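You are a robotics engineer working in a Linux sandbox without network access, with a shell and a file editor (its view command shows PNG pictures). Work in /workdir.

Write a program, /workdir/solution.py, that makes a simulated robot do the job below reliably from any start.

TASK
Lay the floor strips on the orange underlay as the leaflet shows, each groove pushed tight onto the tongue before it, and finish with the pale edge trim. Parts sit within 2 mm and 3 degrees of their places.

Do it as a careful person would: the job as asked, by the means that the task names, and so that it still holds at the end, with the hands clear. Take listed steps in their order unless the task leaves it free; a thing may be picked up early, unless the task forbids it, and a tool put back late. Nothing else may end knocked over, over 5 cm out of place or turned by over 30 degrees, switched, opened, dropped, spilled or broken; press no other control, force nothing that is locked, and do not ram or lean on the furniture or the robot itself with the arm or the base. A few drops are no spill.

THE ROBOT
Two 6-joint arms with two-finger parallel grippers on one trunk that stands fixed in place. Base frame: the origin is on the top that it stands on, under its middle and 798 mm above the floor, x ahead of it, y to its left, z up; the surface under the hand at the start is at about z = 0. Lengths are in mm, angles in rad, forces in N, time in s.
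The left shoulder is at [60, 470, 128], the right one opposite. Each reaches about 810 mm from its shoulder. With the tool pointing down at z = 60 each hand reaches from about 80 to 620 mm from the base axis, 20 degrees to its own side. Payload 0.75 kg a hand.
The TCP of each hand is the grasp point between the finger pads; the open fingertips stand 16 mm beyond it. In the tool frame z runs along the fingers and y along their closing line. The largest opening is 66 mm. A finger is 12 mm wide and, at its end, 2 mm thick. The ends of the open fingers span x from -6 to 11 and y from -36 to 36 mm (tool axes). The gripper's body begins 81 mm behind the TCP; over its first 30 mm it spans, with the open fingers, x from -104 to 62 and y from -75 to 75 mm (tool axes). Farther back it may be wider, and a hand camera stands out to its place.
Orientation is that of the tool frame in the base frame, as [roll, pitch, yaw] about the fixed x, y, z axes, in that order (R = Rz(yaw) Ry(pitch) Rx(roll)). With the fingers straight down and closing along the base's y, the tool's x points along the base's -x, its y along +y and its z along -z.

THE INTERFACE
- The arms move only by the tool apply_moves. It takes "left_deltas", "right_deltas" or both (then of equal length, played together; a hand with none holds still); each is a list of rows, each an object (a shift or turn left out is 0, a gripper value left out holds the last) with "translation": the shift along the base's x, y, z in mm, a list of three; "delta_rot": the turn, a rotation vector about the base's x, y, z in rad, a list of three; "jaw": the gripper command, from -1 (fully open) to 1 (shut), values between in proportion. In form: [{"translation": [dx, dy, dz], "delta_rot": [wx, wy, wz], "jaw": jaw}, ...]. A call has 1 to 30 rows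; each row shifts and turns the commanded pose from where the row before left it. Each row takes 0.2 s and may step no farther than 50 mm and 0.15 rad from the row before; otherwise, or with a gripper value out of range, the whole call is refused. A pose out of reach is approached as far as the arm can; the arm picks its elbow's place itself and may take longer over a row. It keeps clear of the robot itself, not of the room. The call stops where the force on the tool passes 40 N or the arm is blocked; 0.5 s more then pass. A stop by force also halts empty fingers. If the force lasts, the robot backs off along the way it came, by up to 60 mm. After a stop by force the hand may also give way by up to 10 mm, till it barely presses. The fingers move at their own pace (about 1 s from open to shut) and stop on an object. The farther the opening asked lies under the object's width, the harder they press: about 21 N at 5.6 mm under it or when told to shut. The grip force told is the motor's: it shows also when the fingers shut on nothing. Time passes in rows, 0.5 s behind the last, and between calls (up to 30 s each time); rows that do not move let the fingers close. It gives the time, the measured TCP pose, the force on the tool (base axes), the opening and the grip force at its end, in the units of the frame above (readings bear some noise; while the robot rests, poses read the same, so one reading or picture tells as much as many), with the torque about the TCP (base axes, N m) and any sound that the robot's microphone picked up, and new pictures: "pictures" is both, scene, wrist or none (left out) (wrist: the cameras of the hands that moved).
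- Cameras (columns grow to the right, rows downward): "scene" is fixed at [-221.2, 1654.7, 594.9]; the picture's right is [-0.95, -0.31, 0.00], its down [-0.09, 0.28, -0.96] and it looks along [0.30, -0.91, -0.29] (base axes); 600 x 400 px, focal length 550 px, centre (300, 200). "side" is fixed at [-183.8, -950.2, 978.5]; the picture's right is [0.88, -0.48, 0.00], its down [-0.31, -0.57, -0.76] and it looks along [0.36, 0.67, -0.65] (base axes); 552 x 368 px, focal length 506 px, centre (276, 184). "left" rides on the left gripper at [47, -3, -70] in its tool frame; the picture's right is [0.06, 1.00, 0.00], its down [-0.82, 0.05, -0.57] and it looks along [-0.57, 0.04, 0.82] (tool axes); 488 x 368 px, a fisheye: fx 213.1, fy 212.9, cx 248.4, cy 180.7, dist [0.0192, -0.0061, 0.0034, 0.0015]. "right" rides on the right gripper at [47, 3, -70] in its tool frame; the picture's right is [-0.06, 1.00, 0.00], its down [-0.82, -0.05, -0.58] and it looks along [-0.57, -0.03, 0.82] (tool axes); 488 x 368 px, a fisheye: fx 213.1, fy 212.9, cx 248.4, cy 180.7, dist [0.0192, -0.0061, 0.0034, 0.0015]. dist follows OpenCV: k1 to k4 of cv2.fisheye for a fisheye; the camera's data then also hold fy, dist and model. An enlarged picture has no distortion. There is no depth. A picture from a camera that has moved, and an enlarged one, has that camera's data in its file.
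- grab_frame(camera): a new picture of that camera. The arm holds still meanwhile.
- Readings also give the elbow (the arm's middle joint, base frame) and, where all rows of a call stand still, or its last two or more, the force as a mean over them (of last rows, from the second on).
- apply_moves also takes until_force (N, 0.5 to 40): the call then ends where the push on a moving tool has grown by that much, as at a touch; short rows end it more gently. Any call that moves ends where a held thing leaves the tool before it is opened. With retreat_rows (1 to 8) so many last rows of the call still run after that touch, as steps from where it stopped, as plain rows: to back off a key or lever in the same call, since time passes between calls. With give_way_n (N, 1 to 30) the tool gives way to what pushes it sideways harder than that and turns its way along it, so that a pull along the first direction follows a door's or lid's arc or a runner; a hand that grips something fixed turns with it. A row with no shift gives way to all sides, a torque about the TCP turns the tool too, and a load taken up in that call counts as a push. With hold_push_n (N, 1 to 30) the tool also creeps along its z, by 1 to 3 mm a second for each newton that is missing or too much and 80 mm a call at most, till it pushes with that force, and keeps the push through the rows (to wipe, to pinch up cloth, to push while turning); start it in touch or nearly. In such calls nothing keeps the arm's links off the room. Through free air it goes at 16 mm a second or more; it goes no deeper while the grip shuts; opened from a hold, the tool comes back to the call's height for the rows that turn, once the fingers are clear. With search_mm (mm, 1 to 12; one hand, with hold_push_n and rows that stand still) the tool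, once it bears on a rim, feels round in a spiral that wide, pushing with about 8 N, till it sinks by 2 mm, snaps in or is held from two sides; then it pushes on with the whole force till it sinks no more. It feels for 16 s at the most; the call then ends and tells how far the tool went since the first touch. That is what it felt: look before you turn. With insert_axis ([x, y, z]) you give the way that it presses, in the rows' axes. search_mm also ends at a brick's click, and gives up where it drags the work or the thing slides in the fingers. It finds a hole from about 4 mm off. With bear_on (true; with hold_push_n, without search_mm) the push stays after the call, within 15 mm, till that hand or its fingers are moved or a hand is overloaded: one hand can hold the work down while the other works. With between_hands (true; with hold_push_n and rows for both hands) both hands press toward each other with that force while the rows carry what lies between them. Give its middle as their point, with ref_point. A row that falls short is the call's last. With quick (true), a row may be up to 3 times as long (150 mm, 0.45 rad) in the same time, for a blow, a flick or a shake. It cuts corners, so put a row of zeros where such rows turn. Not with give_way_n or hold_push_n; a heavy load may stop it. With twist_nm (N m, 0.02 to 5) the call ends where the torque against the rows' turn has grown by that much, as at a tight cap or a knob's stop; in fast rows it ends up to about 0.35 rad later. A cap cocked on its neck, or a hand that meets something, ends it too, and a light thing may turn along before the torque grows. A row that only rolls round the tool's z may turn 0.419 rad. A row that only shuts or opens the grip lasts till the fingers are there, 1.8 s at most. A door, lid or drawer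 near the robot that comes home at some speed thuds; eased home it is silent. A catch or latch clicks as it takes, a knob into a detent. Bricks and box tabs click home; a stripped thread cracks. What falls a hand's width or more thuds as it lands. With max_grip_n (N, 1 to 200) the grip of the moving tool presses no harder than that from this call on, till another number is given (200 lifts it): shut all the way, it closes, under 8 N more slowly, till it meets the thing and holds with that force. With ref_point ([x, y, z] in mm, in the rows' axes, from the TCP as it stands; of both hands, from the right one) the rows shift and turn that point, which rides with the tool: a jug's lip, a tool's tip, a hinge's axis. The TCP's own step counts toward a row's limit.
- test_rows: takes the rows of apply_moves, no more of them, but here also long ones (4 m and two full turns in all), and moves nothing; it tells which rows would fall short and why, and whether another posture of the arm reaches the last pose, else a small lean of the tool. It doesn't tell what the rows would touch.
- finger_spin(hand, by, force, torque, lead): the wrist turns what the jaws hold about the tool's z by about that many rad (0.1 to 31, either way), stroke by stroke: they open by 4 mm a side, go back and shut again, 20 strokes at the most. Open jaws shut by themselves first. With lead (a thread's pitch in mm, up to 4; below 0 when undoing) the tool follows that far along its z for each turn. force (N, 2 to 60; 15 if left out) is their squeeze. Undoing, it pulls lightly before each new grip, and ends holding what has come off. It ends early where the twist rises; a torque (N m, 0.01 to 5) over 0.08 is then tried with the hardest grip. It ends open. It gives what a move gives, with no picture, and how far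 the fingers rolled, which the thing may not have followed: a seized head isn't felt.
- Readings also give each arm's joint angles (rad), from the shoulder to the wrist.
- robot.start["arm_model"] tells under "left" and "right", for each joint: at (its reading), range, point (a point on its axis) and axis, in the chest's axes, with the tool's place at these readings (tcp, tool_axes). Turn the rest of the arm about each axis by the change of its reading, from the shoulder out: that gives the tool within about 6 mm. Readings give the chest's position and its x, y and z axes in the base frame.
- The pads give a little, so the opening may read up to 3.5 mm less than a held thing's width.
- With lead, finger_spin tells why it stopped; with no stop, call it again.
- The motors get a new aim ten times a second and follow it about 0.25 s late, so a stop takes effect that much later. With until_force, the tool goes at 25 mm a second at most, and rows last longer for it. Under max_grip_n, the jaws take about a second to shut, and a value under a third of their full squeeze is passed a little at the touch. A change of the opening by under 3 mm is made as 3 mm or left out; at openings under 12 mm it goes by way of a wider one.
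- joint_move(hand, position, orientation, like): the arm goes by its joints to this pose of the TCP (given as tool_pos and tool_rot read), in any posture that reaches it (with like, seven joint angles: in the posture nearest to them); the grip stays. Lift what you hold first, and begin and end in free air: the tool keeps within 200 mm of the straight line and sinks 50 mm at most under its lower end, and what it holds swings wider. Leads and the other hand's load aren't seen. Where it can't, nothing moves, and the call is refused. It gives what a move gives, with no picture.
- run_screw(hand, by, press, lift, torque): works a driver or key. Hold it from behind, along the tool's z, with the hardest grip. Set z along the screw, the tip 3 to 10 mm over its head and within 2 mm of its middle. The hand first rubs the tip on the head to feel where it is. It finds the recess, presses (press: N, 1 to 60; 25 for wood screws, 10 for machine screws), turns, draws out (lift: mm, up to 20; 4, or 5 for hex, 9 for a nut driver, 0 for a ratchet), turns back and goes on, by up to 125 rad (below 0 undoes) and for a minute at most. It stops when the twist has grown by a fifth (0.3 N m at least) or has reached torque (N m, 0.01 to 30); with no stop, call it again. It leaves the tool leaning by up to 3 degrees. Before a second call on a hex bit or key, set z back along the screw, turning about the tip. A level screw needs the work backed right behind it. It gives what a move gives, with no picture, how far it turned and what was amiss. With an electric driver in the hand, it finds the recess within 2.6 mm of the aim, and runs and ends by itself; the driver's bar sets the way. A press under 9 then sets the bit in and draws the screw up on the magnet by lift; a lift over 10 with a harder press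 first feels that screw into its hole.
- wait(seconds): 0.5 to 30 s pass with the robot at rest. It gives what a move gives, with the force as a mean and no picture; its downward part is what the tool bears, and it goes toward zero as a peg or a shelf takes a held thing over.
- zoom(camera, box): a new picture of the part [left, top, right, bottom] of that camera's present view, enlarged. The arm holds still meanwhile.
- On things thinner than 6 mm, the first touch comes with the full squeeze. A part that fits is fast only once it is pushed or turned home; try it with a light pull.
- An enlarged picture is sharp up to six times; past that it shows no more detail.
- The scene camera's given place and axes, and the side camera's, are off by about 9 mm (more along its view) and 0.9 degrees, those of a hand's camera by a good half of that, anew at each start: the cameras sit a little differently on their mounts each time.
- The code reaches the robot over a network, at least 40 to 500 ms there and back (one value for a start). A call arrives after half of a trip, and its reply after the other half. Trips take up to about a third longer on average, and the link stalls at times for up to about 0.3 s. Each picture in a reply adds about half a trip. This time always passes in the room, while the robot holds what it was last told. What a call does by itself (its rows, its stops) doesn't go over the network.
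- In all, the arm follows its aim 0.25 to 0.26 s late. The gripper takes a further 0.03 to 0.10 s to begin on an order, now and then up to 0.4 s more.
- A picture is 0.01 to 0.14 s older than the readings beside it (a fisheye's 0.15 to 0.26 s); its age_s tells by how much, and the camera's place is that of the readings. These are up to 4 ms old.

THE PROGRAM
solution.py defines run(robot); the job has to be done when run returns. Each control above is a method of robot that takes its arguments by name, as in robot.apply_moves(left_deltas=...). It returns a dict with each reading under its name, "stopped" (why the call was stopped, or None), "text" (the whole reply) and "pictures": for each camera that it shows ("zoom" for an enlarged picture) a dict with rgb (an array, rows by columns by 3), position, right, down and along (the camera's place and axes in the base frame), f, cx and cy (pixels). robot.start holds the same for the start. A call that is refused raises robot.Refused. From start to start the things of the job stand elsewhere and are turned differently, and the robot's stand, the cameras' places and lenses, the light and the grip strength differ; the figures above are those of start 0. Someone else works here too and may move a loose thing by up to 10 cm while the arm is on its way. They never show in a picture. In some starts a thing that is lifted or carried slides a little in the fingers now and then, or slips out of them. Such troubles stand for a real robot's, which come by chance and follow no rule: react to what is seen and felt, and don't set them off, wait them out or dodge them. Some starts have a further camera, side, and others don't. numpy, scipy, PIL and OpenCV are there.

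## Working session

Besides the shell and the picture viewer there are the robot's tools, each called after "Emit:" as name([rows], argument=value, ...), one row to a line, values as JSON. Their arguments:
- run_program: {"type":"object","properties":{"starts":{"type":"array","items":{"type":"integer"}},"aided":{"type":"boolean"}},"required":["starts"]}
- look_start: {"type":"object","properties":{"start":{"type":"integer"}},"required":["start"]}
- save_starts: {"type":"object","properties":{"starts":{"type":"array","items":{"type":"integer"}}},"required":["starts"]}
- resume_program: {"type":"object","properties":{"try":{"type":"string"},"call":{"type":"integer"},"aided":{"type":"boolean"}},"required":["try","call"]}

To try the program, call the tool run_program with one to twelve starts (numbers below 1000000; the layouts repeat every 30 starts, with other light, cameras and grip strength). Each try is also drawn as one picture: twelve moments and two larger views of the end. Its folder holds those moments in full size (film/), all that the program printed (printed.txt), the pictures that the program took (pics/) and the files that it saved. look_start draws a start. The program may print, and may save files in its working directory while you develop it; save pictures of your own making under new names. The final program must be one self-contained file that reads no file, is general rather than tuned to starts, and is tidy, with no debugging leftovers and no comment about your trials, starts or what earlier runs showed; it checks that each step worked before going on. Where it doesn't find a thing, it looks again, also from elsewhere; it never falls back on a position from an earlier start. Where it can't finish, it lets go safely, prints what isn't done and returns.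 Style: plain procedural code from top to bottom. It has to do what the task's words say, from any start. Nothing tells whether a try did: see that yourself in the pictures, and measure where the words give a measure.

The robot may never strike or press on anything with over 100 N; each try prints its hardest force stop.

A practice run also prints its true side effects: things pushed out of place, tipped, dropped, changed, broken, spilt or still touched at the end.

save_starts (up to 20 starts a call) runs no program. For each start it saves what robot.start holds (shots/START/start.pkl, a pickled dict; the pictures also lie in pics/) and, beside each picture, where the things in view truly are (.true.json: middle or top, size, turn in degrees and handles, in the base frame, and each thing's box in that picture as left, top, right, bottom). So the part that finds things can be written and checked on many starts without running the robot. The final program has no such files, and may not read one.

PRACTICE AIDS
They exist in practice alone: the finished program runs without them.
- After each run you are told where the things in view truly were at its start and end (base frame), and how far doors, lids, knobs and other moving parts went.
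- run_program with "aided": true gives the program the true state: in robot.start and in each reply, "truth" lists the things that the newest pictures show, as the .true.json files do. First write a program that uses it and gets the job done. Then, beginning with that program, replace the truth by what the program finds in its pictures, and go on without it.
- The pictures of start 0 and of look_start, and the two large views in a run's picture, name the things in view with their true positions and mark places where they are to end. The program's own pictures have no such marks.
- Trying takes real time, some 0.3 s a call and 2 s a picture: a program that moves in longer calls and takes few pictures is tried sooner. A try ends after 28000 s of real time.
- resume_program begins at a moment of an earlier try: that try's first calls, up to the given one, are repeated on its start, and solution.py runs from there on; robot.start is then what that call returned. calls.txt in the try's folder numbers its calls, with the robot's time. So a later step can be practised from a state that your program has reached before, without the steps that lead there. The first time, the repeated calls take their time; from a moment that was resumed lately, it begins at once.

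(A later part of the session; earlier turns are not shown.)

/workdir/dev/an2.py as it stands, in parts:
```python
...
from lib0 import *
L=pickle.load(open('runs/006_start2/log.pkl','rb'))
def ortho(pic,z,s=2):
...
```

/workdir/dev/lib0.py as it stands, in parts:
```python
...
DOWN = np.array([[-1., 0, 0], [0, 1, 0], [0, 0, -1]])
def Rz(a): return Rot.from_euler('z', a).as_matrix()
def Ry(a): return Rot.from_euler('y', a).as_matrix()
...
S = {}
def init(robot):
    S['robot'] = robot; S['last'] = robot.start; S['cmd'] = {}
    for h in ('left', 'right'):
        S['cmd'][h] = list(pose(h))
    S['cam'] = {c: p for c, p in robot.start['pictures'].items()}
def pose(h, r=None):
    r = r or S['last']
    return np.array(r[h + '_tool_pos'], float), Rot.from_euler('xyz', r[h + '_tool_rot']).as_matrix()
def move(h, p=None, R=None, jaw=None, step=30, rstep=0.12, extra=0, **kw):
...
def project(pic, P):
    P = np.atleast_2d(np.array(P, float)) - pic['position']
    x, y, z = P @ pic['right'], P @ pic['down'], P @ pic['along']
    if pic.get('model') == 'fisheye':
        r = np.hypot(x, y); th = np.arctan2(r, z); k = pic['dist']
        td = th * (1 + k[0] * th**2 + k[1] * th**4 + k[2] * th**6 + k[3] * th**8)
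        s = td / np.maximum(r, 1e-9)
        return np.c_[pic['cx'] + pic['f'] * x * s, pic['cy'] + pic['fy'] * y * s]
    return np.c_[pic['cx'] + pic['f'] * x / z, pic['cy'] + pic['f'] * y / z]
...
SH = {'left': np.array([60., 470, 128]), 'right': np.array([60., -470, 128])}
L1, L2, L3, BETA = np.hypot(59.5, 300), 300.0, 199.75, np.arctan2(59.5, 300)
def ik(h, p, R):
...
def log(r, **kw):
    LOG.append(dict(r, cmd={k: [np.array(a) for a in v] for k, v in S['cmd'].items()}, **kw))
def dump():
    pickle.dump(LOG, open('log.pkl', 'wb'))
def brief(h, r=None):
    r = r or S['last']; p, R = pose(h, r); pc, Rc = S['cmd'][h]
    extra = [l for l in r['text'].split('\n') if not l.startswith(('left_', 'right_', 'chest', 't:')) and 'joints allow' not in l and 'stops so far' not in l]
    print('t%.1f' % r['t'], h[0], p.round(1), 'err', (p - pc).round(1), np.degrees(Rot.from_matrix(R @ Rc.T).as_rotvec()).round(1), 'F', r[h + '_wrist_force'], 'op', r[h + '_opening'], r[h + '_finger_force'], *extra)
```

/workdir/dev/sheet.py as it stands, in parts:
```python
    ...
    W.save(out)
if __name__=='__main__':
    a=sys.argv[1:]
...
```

View /workdir/v1.png

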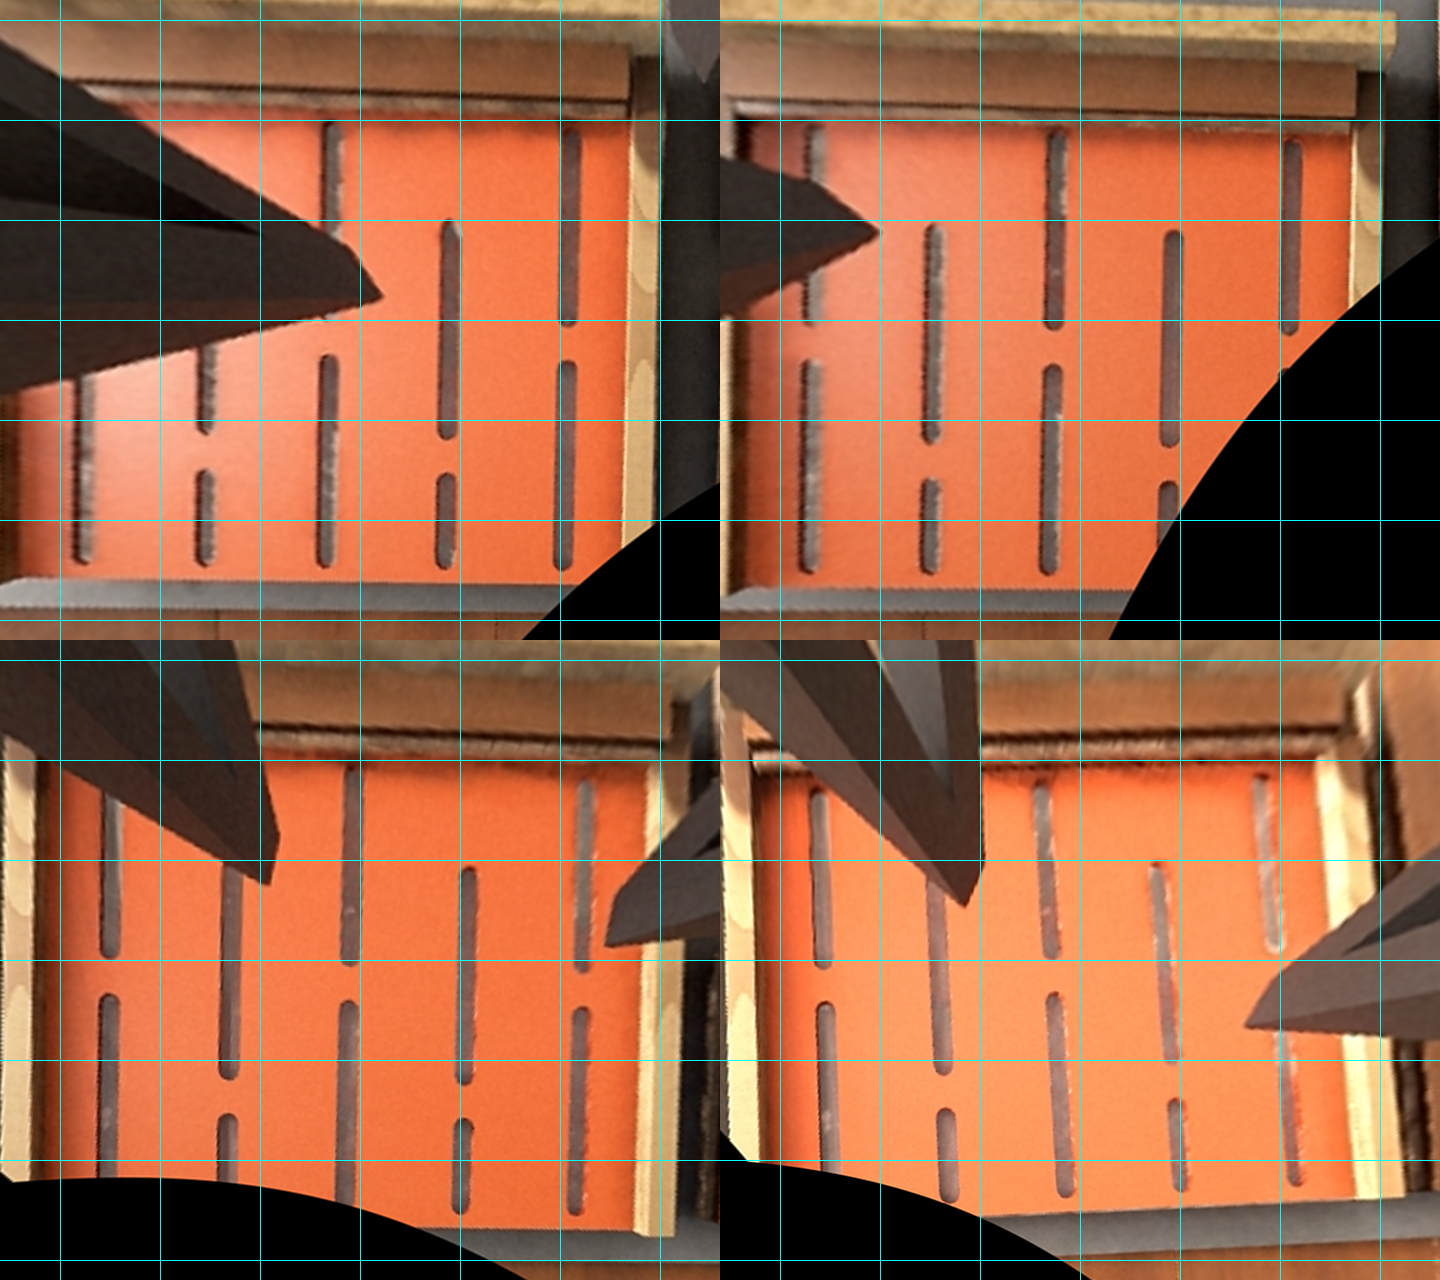

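```bash
cd /workdir && cat > dev/ba.py <<'EOF'
import sys; sys.path.insert(0,'dev')
from lib0 import *
from scipy import ndimage as ndi
np.set_printoptions(precision=2,suppress=True,linewidth=200)
L=pickle.load(open('runs/006_start2/log.pkl','rb'))[1:]
B=np.array([[0,1,0],[-1,0,0],[0,0,1.]]); B0=np.array([351,-30,0.])   # bay -> base
def proj(K,R,t,P):
    Q=(P-t)@R
    r=np.hypot(Q[:,0],Q[:,1]);th=np.arctan2(r,Q[:,2]);k=K['dist']
    s=th*(1+k[0]*th**2+k[1]*th**4+k[2]*th**6+k[3]*th**8)/np.maximum(r,1e-9)
    return np.c_[K['cx']+K['f']*Q[:,0]*s,K['cy']+K['fy']*Q[:,1]*s]
G=dict(zu=33,pitch=56,sw=4.6,a0=-126,a1=-27,b0=-11,b1=84,c0=-126,c1=-80,d0=-63,d1=39,front=-132.5,wi=141,zr=45,vw=118,zs=48,vs=95,us=140,vt=89,zt=43,rf=-132.5)
def edges(g):
    E=[]  # p0,p1,kind,n,  outward direction (for polarity), face normal that must look at the camera
    zu=g['zu']
    for i in range(-2,3):
        u=i*g['pitch']
        for v0,v1 in ([(g['a0'],g['a1']),(g['b0'],g['b1'])] if i%2==0 else [(g['c0'],g['c1']),(g['d0'],g['d1'])]):
            for s in (-1,1):
                E.append(([u+s*g['sw'],v0+6,zu],[u+s*g['sw'],v1-6,zu],'o',8,[-s,0,0]))
            E.append(([u-.5,v0,zu],[u+.5,v0,zu],'o',2,[0,1,0]))
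            E.append(([u-.5,v1,zu],[u+.5,v1,zu],'o',2,[0,-1,0]))
    E.append(([-135,g['front'],zu],[135,g['front'],zu],'o',25,[0,-1,0]))
    for s in (-1,1):
        E.append(([s*g['wi'],-128,zu],[s*g['wi'],80,zu],'oin',16,[s,0,0]))
        E.append(([s*g['wi'],-128,g['zr']],[s*g['wi'],80,g['zr']],'oout',16,[s,0,0]))
        E.append(([s*156,-128,g['zr']],[s*156,80,g['zr']],'p',16,[s,0,0]))
        E.append(([s*145,g['rf'],g['zr']],[s*152,g['rf'],g['zr']],'p',3,[0,-1,0]))
        E.append(([s*156,121,62],[s*156,130,62],'p',3,[s,0,0]))
        E.append(([s*g['us'],g['vs']+3,g['zs']],[s*g['us'],g['vw']-3,g['zs']],'g',4,[s,0,0]))
    E.append(([-150,132.5,62],[150,132.5,62],'p',25,[0,1,0]))
    E.append(([-150,g['vw'],62],[150,g['vw'],62],'p',25,[0,-1,0]))
    E.append(([-135,g['vs'],g['zs']],[135,g['vs'],g['zs']],'p',25,[0,-1,0]))
    E.append(([-135,g['vw'],g['zs']],[135,g['vw'],g['zs']],'p',25,[0,-1,0]))
    P=[];T=[];Kd=[];O=[];I=[]
    for j,(a,b,k,n,o) in enumerate(E):
        a=np.array(a,float);b=np.array(b,float)
        for f in np.linspace(0,1,n): P.append(a+(b-a)*f);T.append((b-a)/np.linalg.norm(b-a));Kd.append(k);O.append(o);I.append(j)
    return np.array(P),np.array(T),np.array(Kd),np.array(O,float),np.array(I)
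views=[]
for r in L:
    p=r['pictures'][r['hand']];R=np.c_[p['right'],p['down'],p['along']];U,_,V=np.linalg.svd(R);R=U@V
    im=p['rgb'].astype(np.float32)
    org=cv2.GaussianBlur((im[...,0]-im[...,1]*1.3)/(im.sum(2)+30)*600,(0,0),.7)
    lum=cv2.GaussianBlur(im.mean(2),(0,0),.7)
    m=np.zeros(lum.shape,np.uint8)
    cv2.fillPoly(m,[np.array([[195,135],[150,368],[0,368],[0,195],[100,180]]),np.array([[305,130],[345,368],[488,368],[488,195],[400,180]])],1)
    yy,xx=np.mgrid[:368,:488];m|=(np.hypot(xx-248,yy-181)>228)
    views.append(dict(K=p,R=B.T@R,t=B.T@(p['position']-B0),org=org,lum=lum,mask=m,r=r))
def measure(v,g,rng,kinds=None):
    P,T,Kd,O,I=edges(g)
    uv=proj(v['K'],v['R'],v['t'],P);d=proj(v['K'],v['R'],v['t'],P+T*.5)-uv;o=proj(v['K'],v['R'],v['t'],P+O*.5)-uv
    n=np.c_[-d[:,1],d[:,0]];n/=np.linalg.norm(n,axis=1)[:,None];sc=(n*o).sum(1);n*=np.sign(sc)[:,None]
    ok=(uv[:,0]>5)&(uv[:,0]<482)&(uv[:,1]>5)&(uv[:,1]<362)
    ok[ok]&=v['mask'][uv[ok,1].astype(int),uv[ok,0].astype(int)]==0
    inside=(P[:,0]-v['t'][0])*O[:,0]>0
    ok&=~((Kd=='oin')&~inside)&~((Kd=='oout')&inside)&(np.abs(sc)*2>0.35)
    if kinds: ok&=np.isin(Kd,kinds)
    s=np.arange(-rng-1,rng+1.01,.5)
    X=uv[:,None]+n[:,None]*s[None,:,None]-0.5
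    def prof(im): return ndi.map_coordinates(im,[X[...,1],X[...,0]],order=1)
    go=-np.gradient(prof(v['org']),axis=1)*2;gl=-np.gradient(prof(v['lum']),axis=1)*2
    gr=np.where(np.isin(Kd,['o','oin','oout'])[:,None],go,np.where((Kd=='p')[:,None],gl,np.abs(gl)))
    j=np.argmax((gr*np.exp(-(s/rng)**2/2))[:,2:-2],axis=1)+2;a=np.arange(len(P))
    ok&=(gr[a,j]>4)&(gr[a,j]>=gr[a,j-1])&(gr[a,j]>=gr[a,j+1])
    den=gr[a,j-2]-2*gr[a,j]+gr[a,j+2];off=s[j]+np.clip(0.5*(gr[a,j-2]-gr[a,j+2])/np.where(den<0,den,-1e9),-1,1)
    return np.flatnonzero(ok),(uv+n*off[:,None])[ok],n[ok]
def res(v,P,m,x=np.zeros(6)):
    R=Rot.from_rotvec(x[:3]).as_matrix()@v['R']
    return ((proj(v['K'],R,v['t']+x[3:],P[m[0]])-m[1])*m[2]).sum(1)
def jac(v,P,m):
    r=res(v,P,m);h=np.r_[[1e-4]*3,[1e-2]*3]
    return r,np.c_[tuple((res(v,P,m,np.eye(6)[k]*h[k])-r)/h[k] for k in range(6))]
def app(v,x): v['R']=Rot.from_rotvec(x[:3]).as_matrix()@v['R'];v['t']=v['t']+x[3:]
def fit(v,g,rngs,kinds=None):
    P=edges(g)[0]
    for rng in rngs:
        m=measure(v,g,rng,kinds)
        for _ in range(4):
            r,J=jac(v,P,m);w=1/(1+(r/(rng*.25))**2)
            app(v,-np.linalg.solve(J.T@(J*w[:,None])+np.diag([1e3]*3+[.01]*3),J.T@(w*r)))
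    return np.sum(np.abs(res(v,P,m))<1),len(m[0])
if __name__=='__main__':
    import copy
    for v in views:
        best=None
        for dx in (0,-12,12):
          for dy in (0,-12,12):
            w=dict(v);w['t']=v['t']+[dx,dy,-8]
            n=fit(w,G,[14,10,7,5,3],['o','oin','oout'])
            if best is None or n[0]>best[0][0]: best=n,w
        v.update(best[1]);v['n']=best[0]
    print([v['n'] for v in views])
    keys=list(G)
    for it in range(12):
        P=edges(G)[0];Ps=[edges({**G,k:G[k]+.01})[0] for k in keys]
        H=np.eye(len(keys))*.05;b=np.zeros(len(keys));st=[];rng=[6,5,4,4,3,3][min(it,5)]
        for v in views:
            if v['n'][0]<60: continue
            m=measure(v,G,rng);r,J=jac(v,P,m);Jg=np.c_[tuple((res(v,Q,m)-r)/.01 for Q in Ps)]
            w=1/(1+(r/(rng*.2))**2);A=np.linalg.inv(J.T@(J*w[:,None])+np.diag([1e2]*3+[.001]*3));C=J.T@(Jg*w[:,None]);a=J.T@(w*r)
            H+=Jg.T@(Jg*w[:,None])-C.T@A@C;b+=Jg.T@(w*r)-C.T@A@a;st.append((v,A,C,a));v['med']=np.median(np.abs(r));v['n']=(np.sum(np.abs(r)<1),len(r))
        dg=-np.linalg.solve(H,b)
        for k,d in zip(keys,dg): G[k]+=d
        for v,A,C,a in st: app(v,-A@(a+C@dg))
    print({k:round(float(x),2) for k,x in G.items()});print(np.sqrt(np.diag(np.linalg.inv(H)))*.4)
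    print([(v['n'],round(v.get('med',9),2)) for v in views])
    pickle.dump((G,[{k:v[k] for k in ('R','t','n')} for v in views]),open('dev/ba.pkl','wb'))
    ims=[]
    for v in (views[12],views[20],views[24],views[40]):
        im=cv2.resize(v['K']['rgb'],None,fx=2,fy=2,interpolation=cv2.INTER_CUBIC)
        for q in proj(v['K'],v['R'],v['t'],edges(G)[0]): cv2.circle(im,(int(q[0]*2),int(q[1]*2)),1,(0,255,255),-1)
        ims.append(im[:560])
    cv2.imwrite('v1.png',np.vstack([np.hstack(ims[:2]),np.hstack(ims[2:])])[:,:,::-1])
EOF
time python3 dev/ba.py 2>&1 | sed 's/np.int64//g;s/np.float64//g'
```

```text
[((67), 83), ((65), 86), ((66), 103), ((89), 115), ((129), 141), ((137), 178), ((152), 164), ((161), 195), ((149), 173), ((159), 181), ((65), 105), ((119), 144), ((118), 147), ((106), 135), ((123), 144), ((121), 170), ((108), 128), ((87), 110), ((55), 69), ((62), 88), ((112), 150), ((55), 79), ((116), 121), ((82), 108), ((88), 121), ((99), 131), ((144), 191), ((100), 123), ((152), 189), ((35), 45), ((132), 177), ((98), 140), ((87), 110), ((94), 117), ((154), 166), ((108), 133), ((110), 146), ((80), 134), ((155), 173), ((112), 150), ((132), 169), ((68), 89), ((132), 161), ((74), 91)]
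{'zu': 30.79, 'pitch': 56.53, 'sw': 3.67, 'a0': -124.48, 'a1': -25.03, 'b0': -6.16, 'b1': 86.24, 'c0': -124.28, 'c1': -80.7, 'd0': -61.83, 'd1': 40.47, 'front': -133.6, 'wi': 142.3, 'zr': 40.23, 'vw': 118.79, 'zs': 46.88, 'vs': 93.67, 'us': 141.42, 'vt': 89.0, 'zt': 43.0, 'rf': -132.87}
[0.09 0.02 0.01 0.12 0.11 0.11 0.11 0.12 0.12 0.12 0.11 0.11 0.04 0.11 0.05 0.06 0.07 0.07 1.79 1.79 0.12]
[(((128), 138), (0.17)), (((145), 148), (0.2)), (((154), 178), (0.26)), (((186), 187), (0.19)), (((221), 228), (0.17)), (((272), 281), (0.18)), (((205), 212), (0.18)), (((268), 285), (0.17)), (((205), 216), (0.16)), (((248), 273), (0.23)), (((140), 149), (0.23)), (((205), 222), (0.26)), (((247), 253), (0.2)), (((183), 201), (0.28)), (((254), 268), (0.17)), (((197), 229), (0.3)), (((191), 204), (0.2)), (((154), 162), (0.22)), (((55), 69), 9), (((169), 170), (0.27)), (((249), 264), (0.21)), (((55), 79), 9), (((127), 134), (0.18)), (((135), 152), (0.34)), (((151), 170), (0.32)), (((154), 168), (0.22)), (((248), 266), (0.22)), (((219), 224), (0.19)), (((258), 284), (0.23)), (((35), 45), 9), (((288), 295), (0.22)), (((155), 178), (0.34)), (((182), 191), (0.22)), (((167), 181), (0.3)), (((266), 276), (0.23)), (((201), 208), (0.23)), (((212), 218), (0.24)), (((213), 226), (0.23)), (((201), 216), (0.18)), (((199), 208), (0.23)), (((206), 231), (0.32)), (((157), 172), (0.22)), (((207), 228), (0.3)), (((204), 212), (0.18))]
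real	0m16.441s
user	0m16.254s
sys	0m0.197s
```

View /workdir/v1.png

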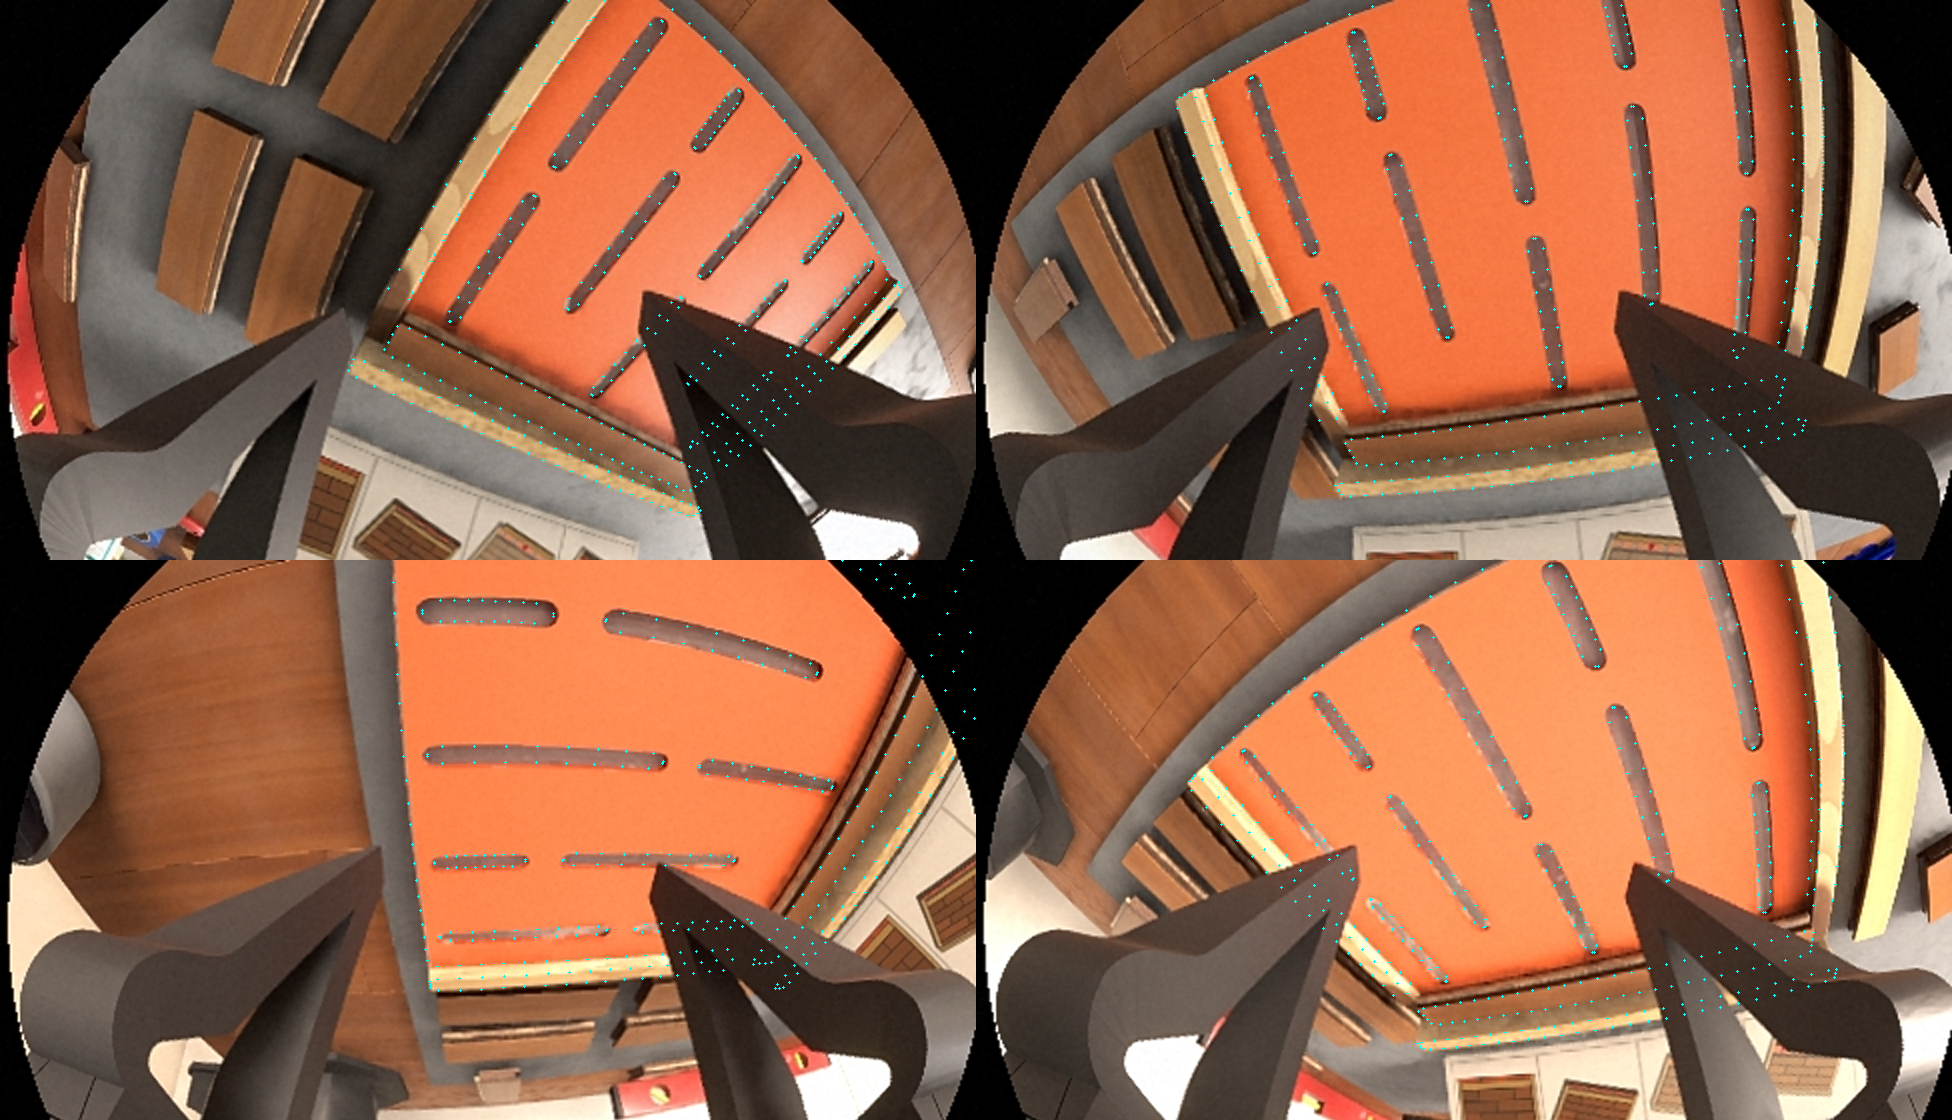

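```bash
cd /workdir && cat > dev/an3.py <<'EOF'
import sys; sys.path.insert(0,'dev')
from ba import *
from scipy.optimize import least_squares
G,V=pickle.load(open('dev/ba.pkl','rb'))
CAMT={'left':np.array([47,-3,-70.]),'right':np.array([47,3,-70.])}
def fk(h,q):
    R1=Rz(q[0]);R2=R1@Ry(q[1]);E=SH[h]+R2@[59.5,0,300];R3=R2@Ry(q[2]);W=E+R3@[0,0,300];R5=R3@Rz(q[3])@Ry(q[4]);R=R5@Rz(q[5])
    return W+L3*R[:,2],R,E,W,[R1,R2,R3,R3@Rz(q[3]),R5]
for h in ('right','left'):
    D=[]
    for v,w in zip(views,V):
        r=v['r']
        if r['hand']!=h or w['n'][0]<100: continue
        p,R=pose(h,r);q=ik(h,p,R);pic=v['K']
        Rc=B@v['R'];tc=B@v['t']+B0;Rt=B@w['R'];tt=B@w['t']+B0
        D.append((q,R.T@Rc,R.T@(tc-p),Rt,tt,ik(h,*r['cmd'][h]),np.array(r[h+'_wrist_force'])))
        print(h[0],q,'dt',tt-tc,'drot',np.degrees(Rot.from_matrix(Rt@Rc.T).as_rotvec()), 'camt',R.T@(tc-p))
    Rm=D[0][1];tm=np.mean([d[2] for d in D],0)
    print(Rot.from_matrix(Rm).as_rotvec().round(4),tm)
    def f(x,full=False,sag=True):
        out=[]
        for q,_,_,Rt,tt,qc,F in D:
            p,R,E,W,Rs=fk(h,q);ax=Rs[0][:,1];rad=Rs[0][:,0]
            t2=((E-SH[h])@rad*1.5+(W-SH[h])@rad*1.2+(p-SH[h])@rad*.4)/1000;t3=((W-E)@rad*1.0+(p-E)@rad*.4)/400;t5=(p-W)@rad/200
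            dq=x[:6].copy()
            if sag: dq+=[0,x[12]*t2,x[13]*t3,0,x[14]*t5,0]
            p,R=fk(h,q+dq)[:2]
            Rc=R@Rot.from_rotvec(x[6:9]).as_matrix()@Rm;tc=p+R@(tm+x[9:12])
            Rb=Rz(x[17])
            out.append(np.r_[Rb@(tt-B0)+B0+[x[15],x[16],0]-tc,Rot.from_matrix(Rb@Rt@Rc.T).as_rotvec()*200])
        if full: return np.array(out)
        return np.r_[np.ravel(out),x[:6]/.05,x[6:9]/.01,x[9:12]/4,x[12:15]/.05,x[15:17]/.5,x[17]/.005]
    for sag in (False,True):
        s=least_squares(f,np.zeros(18),kwargs=dict(sag=sag));print(np.degrees(s.x[:9]),s.x[9:12],np.degrees(s.x[12:15]),s.x[15:]);o=f(s.x,True,sag);print(o.std(0))
    for a,d in zip(o,D): print(a,(1000*(d[0]-d[5])).round(0),d[6])
EOF
python3 dev/an3.py
```

```text
r [ 0.8  -0.    2.01 -0.01  0.81  0.84] dt [ 1.13 -2.78 -3.59] drot [-1.42  0.74  1.18] camt [ 47.2    2.23 -69.96]
r [ 0.89  0.08  1.73 -0.03  1.19  2.09] dt [ 3.28 -0.3  -3.49] drot [-1.36  1.09  1.12] camt [ 47.09   2.68 -69.75]
r [ 0.87  0.34  1.42 -0.01  1.13  0.88] dt [ 1.3  -0.79 -3.67] drot [-1.68  0.43  1.07] camt [ 47.46   2.14 -69.65]
r [ 1.05  0.6   0.85  0.01  1.46 -0.5 ] dt [ 1.46 -1.63 -2.93] drot [-1.81 -0.43  1.07] camt [ 47.53   3.09 -69.72]
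r [ 0.79  0.29  1.38  0.01  1.5  -1.49] dt [ 2.59 -4.51 -0.85] drot [-1.07  0.35  1.23] camt [ 47.46   3.2  -69.61]
r [ 0.94  0.49  0.92  0.01  1.78 -1.42] dt [ 3.32 -2.86 -1.44] drot [-1.22  0.26  1.26] camt [ 47.6    3.33 -69.56]
r [ 1.01 -0.17  1.81  0.01  1.23  0.11] dt [ 2.53 -4.14  0.3 ] drot [-1.8   0.54  1.29] camt [ 47.67   2.8  -69.82]
r [ 1.09  0.24  1.24  0.01  1.57 -0.4 ] dt [ 0.03 -2.2  -0.04] drot [-1.88 -0.05  1.17] camt [ 47.66   2.84 -69.38]
r [ 1.1  -0.02  1.6   0.01  1.34 -1.71] dt [ 2.75 -1.44 -2.02] drot [-1.48 -0.3   1.16] camt [ 47.06   3.37 -69.94]
r [ 0.93  0.46  0.93  0.02  1.59 -1.38] dt [ 2.96 -1.92 -1.82] drot [-1.39 -0.13  1.21] camt [ 47.39   2.96 -69.54]
r [ 1.14  0.54  1.13  0.02  1.24 -0.9 ] dt [ 2.51 -2.7  -4.1 ] drot [-1.34 -0.44  1.04] camt [ 47.79   3.33 -69.82]
r [1.14 0.29 1.49 0.   1.19 0.19] dt [ 0.36 -2.59 -3.2 ] drot [-1.79 -0.11  1.14] camt [ 47.75   2.82 -69.61]
r [0.82 0.21 1.42 0.01 1.47 0.22] dt [ 0.55 -3.95 -1.99] drot [-1.31  0.64  1.23] camt [ 47.41   2.68 -69.77]
r [ 1.11  0.72  0.82 -0.    1.56  0.82] dt [ 0.42 -2.5  -3.93] drot [-1.63  0.33  1.29] camt [ 47.57   2.94 -69.77]
r [0.85 0.38 1.09 0.   1.5  0.  ] dt [ 0.09 -2.01 -1.59] drot [-1.68  0.14  1.11] camt [ 47.85   2.53 -69.67]
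r [ 1.13  0.34  1.46  0.01  1.38 -0.03] dt [ 0.09 -3.47 -1.93] drot [-1.76  0.11  1.19] camt [ 47.39   2.73 -69.47]
r [ 0.83 -0.05  1.81  0.01  1.2  -0.1 ] dt [ 2.69 -5.11 -2.73] drot [-1.26  0.65  1.34] camt [ 47.82   3.08 -69.73]
r [ 1.08  0.59  0.95 -0.    1.26  0.94] dt [ 0.51  0.24 -4.79] drot [-1.83 -0.1   1.05] camt [ 47.54   2.4  -69.93]
r [ 0.83  0.37  1.41 -0.02  1.16  2.1 ] dt [ 3.87  0.72 -4.35] drot [-1.38  1.    1.14] camt [ 46.96   2.51 -69.85]
r [ 1.02  0.56  0.96 -0.01  1.66  1.22] dt [ 0.36 -1.09 -3.51] drot [-1.65  0.72  1.2 ] camt [ 47.41   2.74 -69.86]
[-0.47 -0.5   1.57] [ 47.48   2.82 -69.72]
[-0.19  0.55 -0.36 -0.37  1.16 -0.9   0.32  0.13 -0.06] [1.1  1.43 0.41] [ 0. -0.  0.] [-0.07  0.12 -0.01]
[0.82 1.19 0.9  0.56 0.63 0.36]
[-0.18  0.45  0.78 -0.37  1.18 -0.89  0.32  0.13 -0.06] [1.1  1.44 0.3 ] [ 0.09 -1.04 -0.31] [-0.12  0.06 -0.01]
[0.81 1.14 0.89 0.58 0.63 0.36]
[ 0.39 -1.7  -0.93  0.99  0.47 -0.15] [ 9. -7. -3. -8. 10. 16.] [1.1 0.8 1.8]
[ 0.97  0.08 -0.28 -0.52  1.05 -0.68] [ 10.  -9.   4. -25.  11.  15.] [-2.9 -4.2 -2.2]
[ 0.52  0.05 -0.68 -0.08 -0.43 -0.3 ] [  6. -15.  22.  -8.  -5.  14.] [-4.5 -4.6 -0.2]
[-0.01  1.69  0.4  -0.59 -1.01  0.27] [-7.  1. -0. 14.  8. -1.] [-5.8 -8.6 -4. ]
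[-0.14 -1.43  1.3   0.58 -0.08 -0.  ] [ -0.  48. -26.  14.  25.   1.] [5.4 5.2 0.8]
[0.72 0.09 1.12 0.42 0.15 0.41] [-12.  20. -37.  14.  39.  -9.] [-5.4 -7.3 -4.3]
[ 0.83 -1.66  1.48 -0.32  1.71  0.61] [ -9.  19.  -5.  11.   6. -15.] [3.1 3.8 0.2]
[-1.62  0.93  1.36 -0.84  0.18  0.19] [-9. -3.  3. 14.  1. -3.] [-3.3 -7.1 -4. ]
[-1.38  0.85  0.13 -0.82 -0.13 -0.07] [ -6.  46. -41.   9.  46. -11.] [2.9 5.9 1.2]
[ 0.39  1.2   1.25 -0.14 -0.4   0.38] [ -2.  17. -31.  16.  34. -12.] [-4.6 -7.5 -3.4]
[ 0.34  0.45 -0.81  0.47 -0.53 -0.42] [-15.   6. -26.  22.  30. -29.] [1.6 1.  1.9]
[-0.78  0.36 -1.   -0.34 -0.07 -0.16] [ 2. 27.  2.  5. -1. -8.] [ 2.6  7.3 -0.3]
[-0.29 -1.74 -0.35  0.99  0.02 -0.07] [ 3. 22. 14.  5. -7. -5.] [ 0.4  0.6 -3.4]
[ 0.08  0.21 -0.34  0.46 -0.22  0.52] [  5. -12.  17.  -5.  -6.   3.] [-4.9 -9.7 -2.8]
[-0.86 -0.07  0.82  0.07 -0.73  0.01] [ 5. 35. -2.  1. -1.  2.] [4.9 5.9 1.4]
[-0.87  0.17 -0.51 -0.04 -0.07 -0.47] [ -3.  -0. -15.   6.  10.  -5.] [0.3 0.9 2.2]
[ 0.9  -2.46 -1.54  1.18  0.82  0.53] [-0. 28. -6. 13.  3. -8.] [4.2 4.9 1.9]
[-0.06  1.49 -0.7  -0.34 -0.54 -0.12] [  0. -13.  31.  -3. -19.  -3.] [-4.4 -8.1 -2.9]
[ 1.61  0.68 -0.19 -0.26  0.72 -0.45] [ 11.  40. -16. -24.  14.  15.] [4.3 7.  0.2]
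[-0.26  0.52  0.08 -0.21  0.09  0.05] [ 4.  0. -4. -8.  4.  2.] [-5.1 -7.2 -2.6]
l [-1.05 -0.07  1.85 -0.03  1.12 -0.1 ] dt [-12.5   -3.51   1.33] drot [-0.05 -2.47 -2.68] camt [ 46.27  -2.59 -70.43]
l [-1.18  0.51  1.26 -0.02  1.23  1.07] dt [-8.14 -1.63 -0.61] drot [ 0.17 -2.61 -2.68] camt [ 47.37  -2.26 -70.8 ]
l [-1.18  0.42  1.35 -0.03  1.13  0.38] dt [-10.88  -2.9   -0.3 ] drot [ 0.07 -2.22 -2.69] camt [ 46.95  -2.14 -70.37]
l [-1.08  0.19  1.47 -0.01  1.57  1.7 ] dt [-6.2  -3.13  3.8 ] drot [ 0.42 -2.88 -2.42] camt [ 47.77  -2.64 -70.6 ]
l [-1.08  0.39  1.19 -0.02  1.45  0.35] dt [-10.21  -2.95  -0.31] drot [-0.15 -2.11 -2.49] camt [ 47.01  -2.3  -70.56]
l [-0.86  0.17  1.63 -0.    1.13  1.96] dt [-3.18 -1.2   5.48] drot [ 1.08 -3.08 -2.72] camt [ 47.97  -2.47 -70.16]
l [-1.04  0.53  0.94 -0.02  1.68  0.46] dt [-10.28  -3.5   -0.12] drot [-0.05 -1.99 -2.24] camt [ 46.78  -2.17 -70.8 ]
l [-1.08  0.49  0.89 -0.02  1.76  0.96] dt [-8.53 -3.54  1.7 ] drot [ 0.34 -2.14 -2.12] camt [ 46.99  -2.14 -70.85]
l [-1.1   0.44  1.37 -0.02  1.36  0.04] dt [-11.06  -3.27  -2.04] drot [-0.6  -1.88 -2.83] camt [ 46.86  -2.35 -70.77]
l [-0.99  0.23  1.5  -0.01  1.43  1.44] dt [-4.88 -1.52  3.07] drot [ 0.59 -2.39 -2.72] camt [ 47.5   -2.09 -70.61]
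l [-1.02  0.39  1.4  -0.01  1.3  -0.18] dt [-11.05  -4.27  -1.94] drot [-0.55 -2.13 -2.84] camt [ 46.73  -2.56 -70.79]
l [-0.95  0.01  1.64 -0.02  1.2   1.35] dt [-7.06 -1.21  3.53] drot [ 0.91 -3.05 -2.39] camt [ 47.54  -2.1  -70.46]
l [-0.99  0.26  1.53 -0.02  1.02  0.44] dt [-8.84 -1.24  0.11] drot [ 0.15 -2.35 -2.94] camt [ 46.75  -1.92 -70.56]
l [-1.    0.26  1.44 -0.02  1.43  0.95] dt [-6.7  -1.56  1.41] drot [ 0.3  -2.05 -2.55] camt [ 47.18  -2.07 -70.69]
l [-1.16  0.65  0.77 -0.02  1.66  0.66] dt [-9.54 -2.62 -0.35] drot [-0.04 -1.93 -2.27] camt [ 47.27  -1.77 -70.86]
l [-1.   -0.04  1.73 -0.01  1.21  1.99] dt [-3.6  -1.96  4.95] drot [ 0.71 -3.24 -2.49] camt [ 47.9   -2.31 -70.32]
l [-0.98  0.6   0.94 -0.02  1.4   0.86] dt [-7.64 -1.01  0.82] drot [ 0.44 -2.41 -2.44] camt [ 47.16  -2.38 -70.33]
l [-1.12  0.43  1.25 -0.    1.23 -0.63] dt [-13.13  -5.65  -2.75] drot [-1.01 -2.62 -2.81] camt [ 46.23  -2.58 -70.64]
l [-0.89  0.44  1.34 -0.03  1.44  0.48] dt [-7.4  -1.93  0.71] drot [ 0.09 -1.62 -2.77] camt [ 46.86  -2.5  -70.68]
l [-1.15  0.46  1.08  0.    1.64 -0.95] dt [-13.44  -8.03  -2.64] drot [-1.32 -2.31 -2.41] camt [ 46.61  -2.77 -70.55]
l [-0.81  0.23  1.38  0.    1.34 -0.98] dt [-8.67 -7.78  1.44] drot [-0.38 -2.82 -2.73] camt [ 46.62  -3.1  -70.44]
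[-0.49 -0.46  1.46] [ 47.06  -2.34 -70.58]
[-1.48  0.06  0.45  2.21 -2.15  1.49  0.82  0.29  0.14] [ 3.75 -4.86 -3.87] [-0.  0.  0.] [ 0.78 -0.9  -0.01]
[1.16 0.64 1.1  0.49 0.52 0.45]
[-1.51 -0.79  1.11  2.23 -1.95  1.44  0.83  0.25  0.13] [ 3.74 -4.74 -2.33] [ 0.68 -0.62  0.16] [ 0.51 -0.45 -0.01]
[1.14 0.75 0.77 0.6  0.47 0.46]
[-2.14 -1.34  0.91  1.91 -0.42  1.2 ] [ 18. -20.  14. -26.   6.  24.] [-2.8  5.  -0.9]
[-0.72  0.37 -1.35  0.11 -0.69  0.43] [ 12.  -8.  -4. -24.  39.  13.] [-3.6  7.3 -1.9]
[-0.56 -0.74 -0.07  0.87  0.23  0.76] [  6.  28.  -6. -26.  21.  19.] [ 3.5 -8.  -0.1]
[-2.58 -0.41  0.37  0.53 -0.83  0.72] [ -0.  36. -31. -11.  47.  -5.] [ 3.8 -6.4  1.6]
[-0.23 -0.04 -0.16  0.07  0.03 -0.11] [ 11. -13.   4. -22.  20.  16.] [-2.5  6.5 -1. ]
[ 1.42  1.33  0.68 -0.21  0.11 -0.03] [ -1.  33. -24.  -2.  51.   2.] [ 4.6 -6.6  1.1]
[-0.23 -0.31  0.36 -0.15 -0.02 -0.37] [ 13. -17.  20. -15.   7.  15.] [-3.9  8.  -3.3]
[-0.75 -1.4   0.94  0.24 -0.02 -0.75] [  6.   6. -22. -18.  37.   3.] [-3.3  5.6 -2.4]
[-0.21  0.14 -1.1  -0.17 -0.13  0.19] [ 12.  23.   8. -15.   3.  13.] [ 3.7 -7.5 -0.2]
[ 0.22 -0.    0.07  0.13  0.44 -0.07] [  2.  36. -25. -11.  40.   2.] [ 3.6 -6.9  1.1]
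[ 0.12  0.17 -0.8  -0.52 -0.33  0.1 ] [  7. -28.  39. -11.  -7.   9.] [-2.7  6.2 -1.2]
[-1.03 -0.65  0.12  0.43 -0.93  0.04] [  5.  22. -12. -18.  40.  14.] [ 3.6 -5.1  1. ]
[ 1.39  0.93  0.03 -0.45  0.02 -0.18] [ 11. -19.  21. -23.  12.  27.] [-3.2  5.8 -0.6]
[ 0.56 -0.21 -0.26  0.09  0.57  0.32] [ 13. -20.  24. -21.  12.  10.] [-4.   5.7 -2.3]
[ 0.44  0.29  0.33 -0.08  0.47 -0.66] [  8.  -9.  16. -22.  13.   7.] [-5.3 11.2 -4.2]
[ 0.24 -0.17 -0.39  0.18  0.33 -0.09] [  2.  29. -24.  -7.  48.   6.] [ 3.1 -5.7  1.3]
[ 0.96  1.62  0.57 -0.83 -0.69 -0.18] [  5. -11.  16. -21.  15.  18.] [-6.1  9.  -3.1]
[-0.31  0.5  -1.49 -0.87 -0.53 -0.19] [ -1.  16.  24.  -2. -12.  -5.] [ 2.4 -5.7 -0.5]
[ 1.8   0.75  0.61 -0.61  0.85  0.07] [  9.   4.   4. -25.  16.   9.] [ 1.9 -2.2 -1.3]
[-1.7   0.33 -0.81 -0.46 -0.24 -0.16] [  0. -28.  41.   0. -17.   1.] [-2.5  8.  -2.2]
[ 1.32  0.64  1.5  -0.19  0.03 -0.59] [ 2. 11. 18.  1. -3. -0.] [ 5.8 -6.9  1.8]
```

```bash
cd /workdir && cat > dev/an1.py <<'EOF'
import sys; sys.path.insert(0,'dev')
from lib0 import *
np.set_printoptions(precision=2,suppress=True,linewidth=200)
L=pickle.load(open('runs/006_start2/log.pkl','rb'))
def qread(h,r):
    q=np.array(r[h+'_joint angles'])[[0,1,3,4,5,6]]
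    if h=='left': q=q*[-1,1,1,-1,1,-1]
    return q
prev={}
for r in L[1:]:
    h=r['hand'];p,R=r['cmd'][h];R=R@pose(h,L[0])[1].T@DOWN
    qc=ik(h,p,R);q=qread(h,r)
    d=0
    if h in prev:
        p0,R0=prev[h];w=Rot.from_matrix(R@R0.T).as_rotvec()
        d=qc-ik(h,p-(p-p0)*.1,Rot.from_rotvec(-w*.1).as_matrix()@R)
    prev[h]=p,R
    print(h[0],'q',q,'err',(1000*(q-qc)).round(0),'dq',np.round(d*1000))
print(L[0]['text'])
EOF
python3 dev/an1.py | head -48
```

```text
r q [ 0.8   0.    2.01 -0.01  0.81  0.84] err [  9.  -2. -10.  -6.  20.  13.] dq 0
r q [ 0.89  0.08  1.73 -0.02  1.19  2.09] err [  4.  -7.  -1. -15.  15.   7.] dq [  3.  10. -29.  12.  35. 114.]
r q [ 0.87  0.34  1.42 -0.01  1.13  0.88] err [  6. -10.  14.  -8.   8.  12.] dq [  -4.   29.  -38.    9.   -1. -128.]
r q [ 1.05  0.6   0.85  0.01  1.46 -0.5 ] err [-3.  2. -3.  5.  9. -0.] dq [  17.   41.  -87.   -0.   51. -138.]
r q [ 0.79  0.29  1.38  0.01  1.5  -1.5 ] err [  3.  43. -19.   8.  17.   2.] dq [-27. -26.  39. -13.   7. -99.]
r q [ 0.94  0.49  0.93  0.01  1.78 -1.42] err [-10.  13. -27.   8.  28. -10.] dq [ 15.  31. -58.   1.  33.   7.]
r q [ 1.01 -0.17  1.81  0.01  1.23  0.11] err [ -4.  22.  -9.   2.  12. -10.] dq [ 24. -58.  59. -31. -31. 178.]
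r q [ 1.09  0.24  1.24  0.01  1.57 -0.4 ] err [-6. -1.  2.  6.  5. -1.] dq [  9.  49. -72.  -4.  44. -51.]
r q [ 1.1  -0.02  1.61  0.01  1.33 -1.71] err [ -3.  40. -33.   2.  35.  -6.] dq [  -5.  -28.   33.   12.  -21. -138.]
r q [ 0.93  0.46  0.93  0.02  1.59 -1.38] err [  1.  13. -23.   9.  25. -10.] dq [ -14.   65. -101.    0.   45.   37.]
r q [ 1.14  0.54  1.13  0.02  1.24 -0.9 ] err [-12.   5. -23.  10.  28. -22.] dq [ 21.  17.   6.  -2. -30.  49.]
r q [1.14 0.29 1.49 0.01 1.2  0.18] err [ 5. 31. -7. -2. 10. -7.] dq [ -2. -26.  29.   2.   1. 105.]
r q [0.82 0.21 1.42 0.01 1.48 0.22] err [ 6. 26.  6. -1.  4. -3.] dq [-34.   1. -20.  -2.  32.   2.]
r q [ 1.11  0.73  0.82 -0.    1.57  0.82] err [ 5. -2. -2. -4. 12.  2.] dq [  22.   76. -108.    1.   35.   52.]
r q [0.85 0.38 1.09 0.   1.5  0.  ] err [ 7. 39. -9. -5.  8.  4.] dq [-33. -25.   1.  11.   6. -89.]
r q [ 1.13  0.34  1.46  0.01  1.38 -0.03] err [ -1.   4. -21.  -2.  18.  -1.] dq [31. 13. 21.  3. -8. -1.]
r q [ 0.83 -0.05  1.81  0.01  1.2  -0.1 ] err [ 6. 30. -9.  3.  9. -2.] dq [-38. -34.  20.   6. -10. -16.]
r q [ 1.08  0.59  0.95 -0.    1.26  0.94] err [ 0. -5. 15. -2. -3. -6.] dq [  19.   87. -138.   -7.   36.  100.]
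r q [ 0.91  0.44  1.39 -0.02  1.05  2.14] err [  8.  43. -20. -13.  32.   5.] dq [-21. -10.  31.   3. -14. 114.]
r q [ 0.83  0.37  1.41 -0.02  1.16  2.1 ] err [  7.  41. -18. -14.  18.   5.] dq [-8. -6.  0. -0. 13. -5.]
r q [ 1.02  0.56  0.96 -0.01  1.67  1.22] err [  3.   8. -17.  -5.  19.   1.] dq [ 23.  32. -60.  -8.  56. -83.]
r q [ 0.85  0.35  1.48 -0.01  1.1   1.09] err [  3.  36. -12.  -3.  21.  -3.] dq [-19. -17.  41.   5. -54. -16.]
l q [-1.05 -0.07  1.84 -0.02  1.12 -0.1 ] err [ 12. -15.   6. -12.  18.  12.] dq 0
l q [-1.18  0.51  1.26 -0.02  1.23  1.07] err [  6. -11.   3. -10.  32.   2.] dq [-11.  64. -82.   5.  28. 117.]
l q [-1.18  0.42  1.35 -0.03  1.13  0.38] err [  1.  30. -10. -10.  27.   7.] dq [ -1. -12.   8.   5.  -9. -73.]
l q [-1.08  0.2   1.47 -0.01  1.57  1.7 ] err [ -4.  28. -21.  -4.  33.  -8.] dq [  2. -23.  17.  24.  36. 123.]
l q [-1.08  0.39  1.19 -0.02  1.45  0.35] err [  5. -10.  -1. -10.  27.   9.] dq [  -6.   27.  -37.   12.   -7. -143.]
l q [-0.86  0.17  1.63 -0.    1.13  1.96] err [ -1.  26. -12.   1.  33.  -0.] dq [ 32. -21.  36. -15. -31. 176.]
l q [-1.04  0.53  0.94 -0.02  1.68  0.46] err [  7. -13.  13.  -3.  12.  10.] dq [  -9.   50.  -92.  -20.   61. -142.]
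l q [-1.16  0.48  1.39 -0.01  1.41  1.85] err [ 3. 27.  1. -5. 25. -4.] dq [-15.  -2.  36.   6. -27. 136.]
l q [-1.09  0.49  0.89 -0.02  1.76  0.96] err [ -0.   2. -16.  -5.  30.   0.] dq [  5.  16. -69.   3.  43. -91.]
l q [-1.1   0.44  1.37 -0.01  1.36  0.04] err [ 8. 28. -0. -3. 15.  6.] dq [ -3.  -0.  34.   0. -34. -93.]
l q [-0.99  0.23  1.5  -0.01  1.44  1.44] err [ -2.  29. -16.  -1.  28.  -3.] dq [ 14. -20.  10.  -1.   8. 142.]
l q [-1.02  0.39  1.4  -0.01  1.3  -0.18] err [  2. -22.  30.  -2.   6.   4.] dq [  -4.   23.  -18.    3.   -8. -164.]
l q [-0.95  0.01  1.64 -0.02  1.2   1.35] err [ 0. 16. -3. -4. 27.  4.] dq [ 19. -36.  15. -25.  -2. 172.]
l q [-0.99  0.26  1.53 -0.02  1.02  0.44] err [  4. -18.  19.  -6.  17.  13.] dq [ -4.  29. -18.   0. -13. -91.]
l q [-1.    0.26  1.44 -0.02  1.44  0.95] err [  7. -21.  27.  -7.   8.   2.] dq [-5.  2. -8.  8. 39. 47.]
l q [-1.16  0.65  0.77 -0.02  1.66  0.66] err [ 4. -9. 17. -8. 12.  3.] dq [-13.  54. -99.   1.  39. -27.]
l q [-1.   -0.04  1.73 -0.01  1.21  1.99] err [ -0.  22. -12.  -4.  31.   3.] dq [ 30. -60.  63. -17. -24. 151.]
l q [-0.98  0.6   0.94 -0.02  1.4   0.86] err [ -1. -16.  25.  -6.   7.   9.] dq [   3.   83. -126.   -4.   48. -112.]
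l q [-1.12  0.43  1.25 -0.    1.23 -0.63] err [-1. 25.  9.  2.  8. -7.] dq [ -17.  -17.   26.    6.  -15. -152.]
l q [-0.89  0.43  1.34 -0.03  1.44  0.48] err [  4.   5.   2. -14.  18.   1.] dq [ 17.   5.   8.  18.  16. 101.]
l q [-1.15  0.46  1.08 -0.    1.64 -0.95] err [  0. -17.  24.   0.   2.   1.] dq [ -25.   14.  -44.    3.   29. -142.]
l q [-0.81  0.23  1.38  0.    1.34 -0.98] err [ 2. 19.  3.  2. 16.  1.] dq [ 36. -16.  15.  -4. -26.  -1.]
t: 0.0
left_tool_pos: [345.2, 81.8, 255.1]
left_tool_rot: [3.131, -0.007, -3.141]
left_wrist_force: [-1.1, 0.3, -0.4]
```

```bash
cd /workdir && cat > dev/e3.py <<'EOF'
def run(robot):
    init(robot)
    for h in ('left','right'): S['cmd'][h][1] = DOWN
    log(robot.start, hand=None)
    h = 'right'
    move('left', [300, 330, 230])
    def rel(d, **kw):
        r = move(h, S['cmd'][h][0] + d, **kw); brief(h); log(r, hand=h)
    r = move(h, [330, -40, 150], Rz(1.57) @ DOWN); brief(h); log(r, hand=h)
    for k in range(4): rel([0, 0, 0])
    rel([0, 0, -50])
    for k in range(3): rel([0, 0, 0])
    r = robot.wait(seconds=3); S['last'] = r; brief(h); log(r, hand=h)
    for d, n in (([0, 0, -3], 4), ([0, 0, 3], 10), ([0, 0, -3], 8), ([2, 0, 0], 6), ([-2, 0, 0], 8), ([0, 2, 0], 6), ([0, -2, 0], 8)):
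        print(d)
        for k in range(n): rel(d)
    dump()
EOF
cat dev/lib0.py dev/e3.py > solution.py
```

```text
(no output)
```

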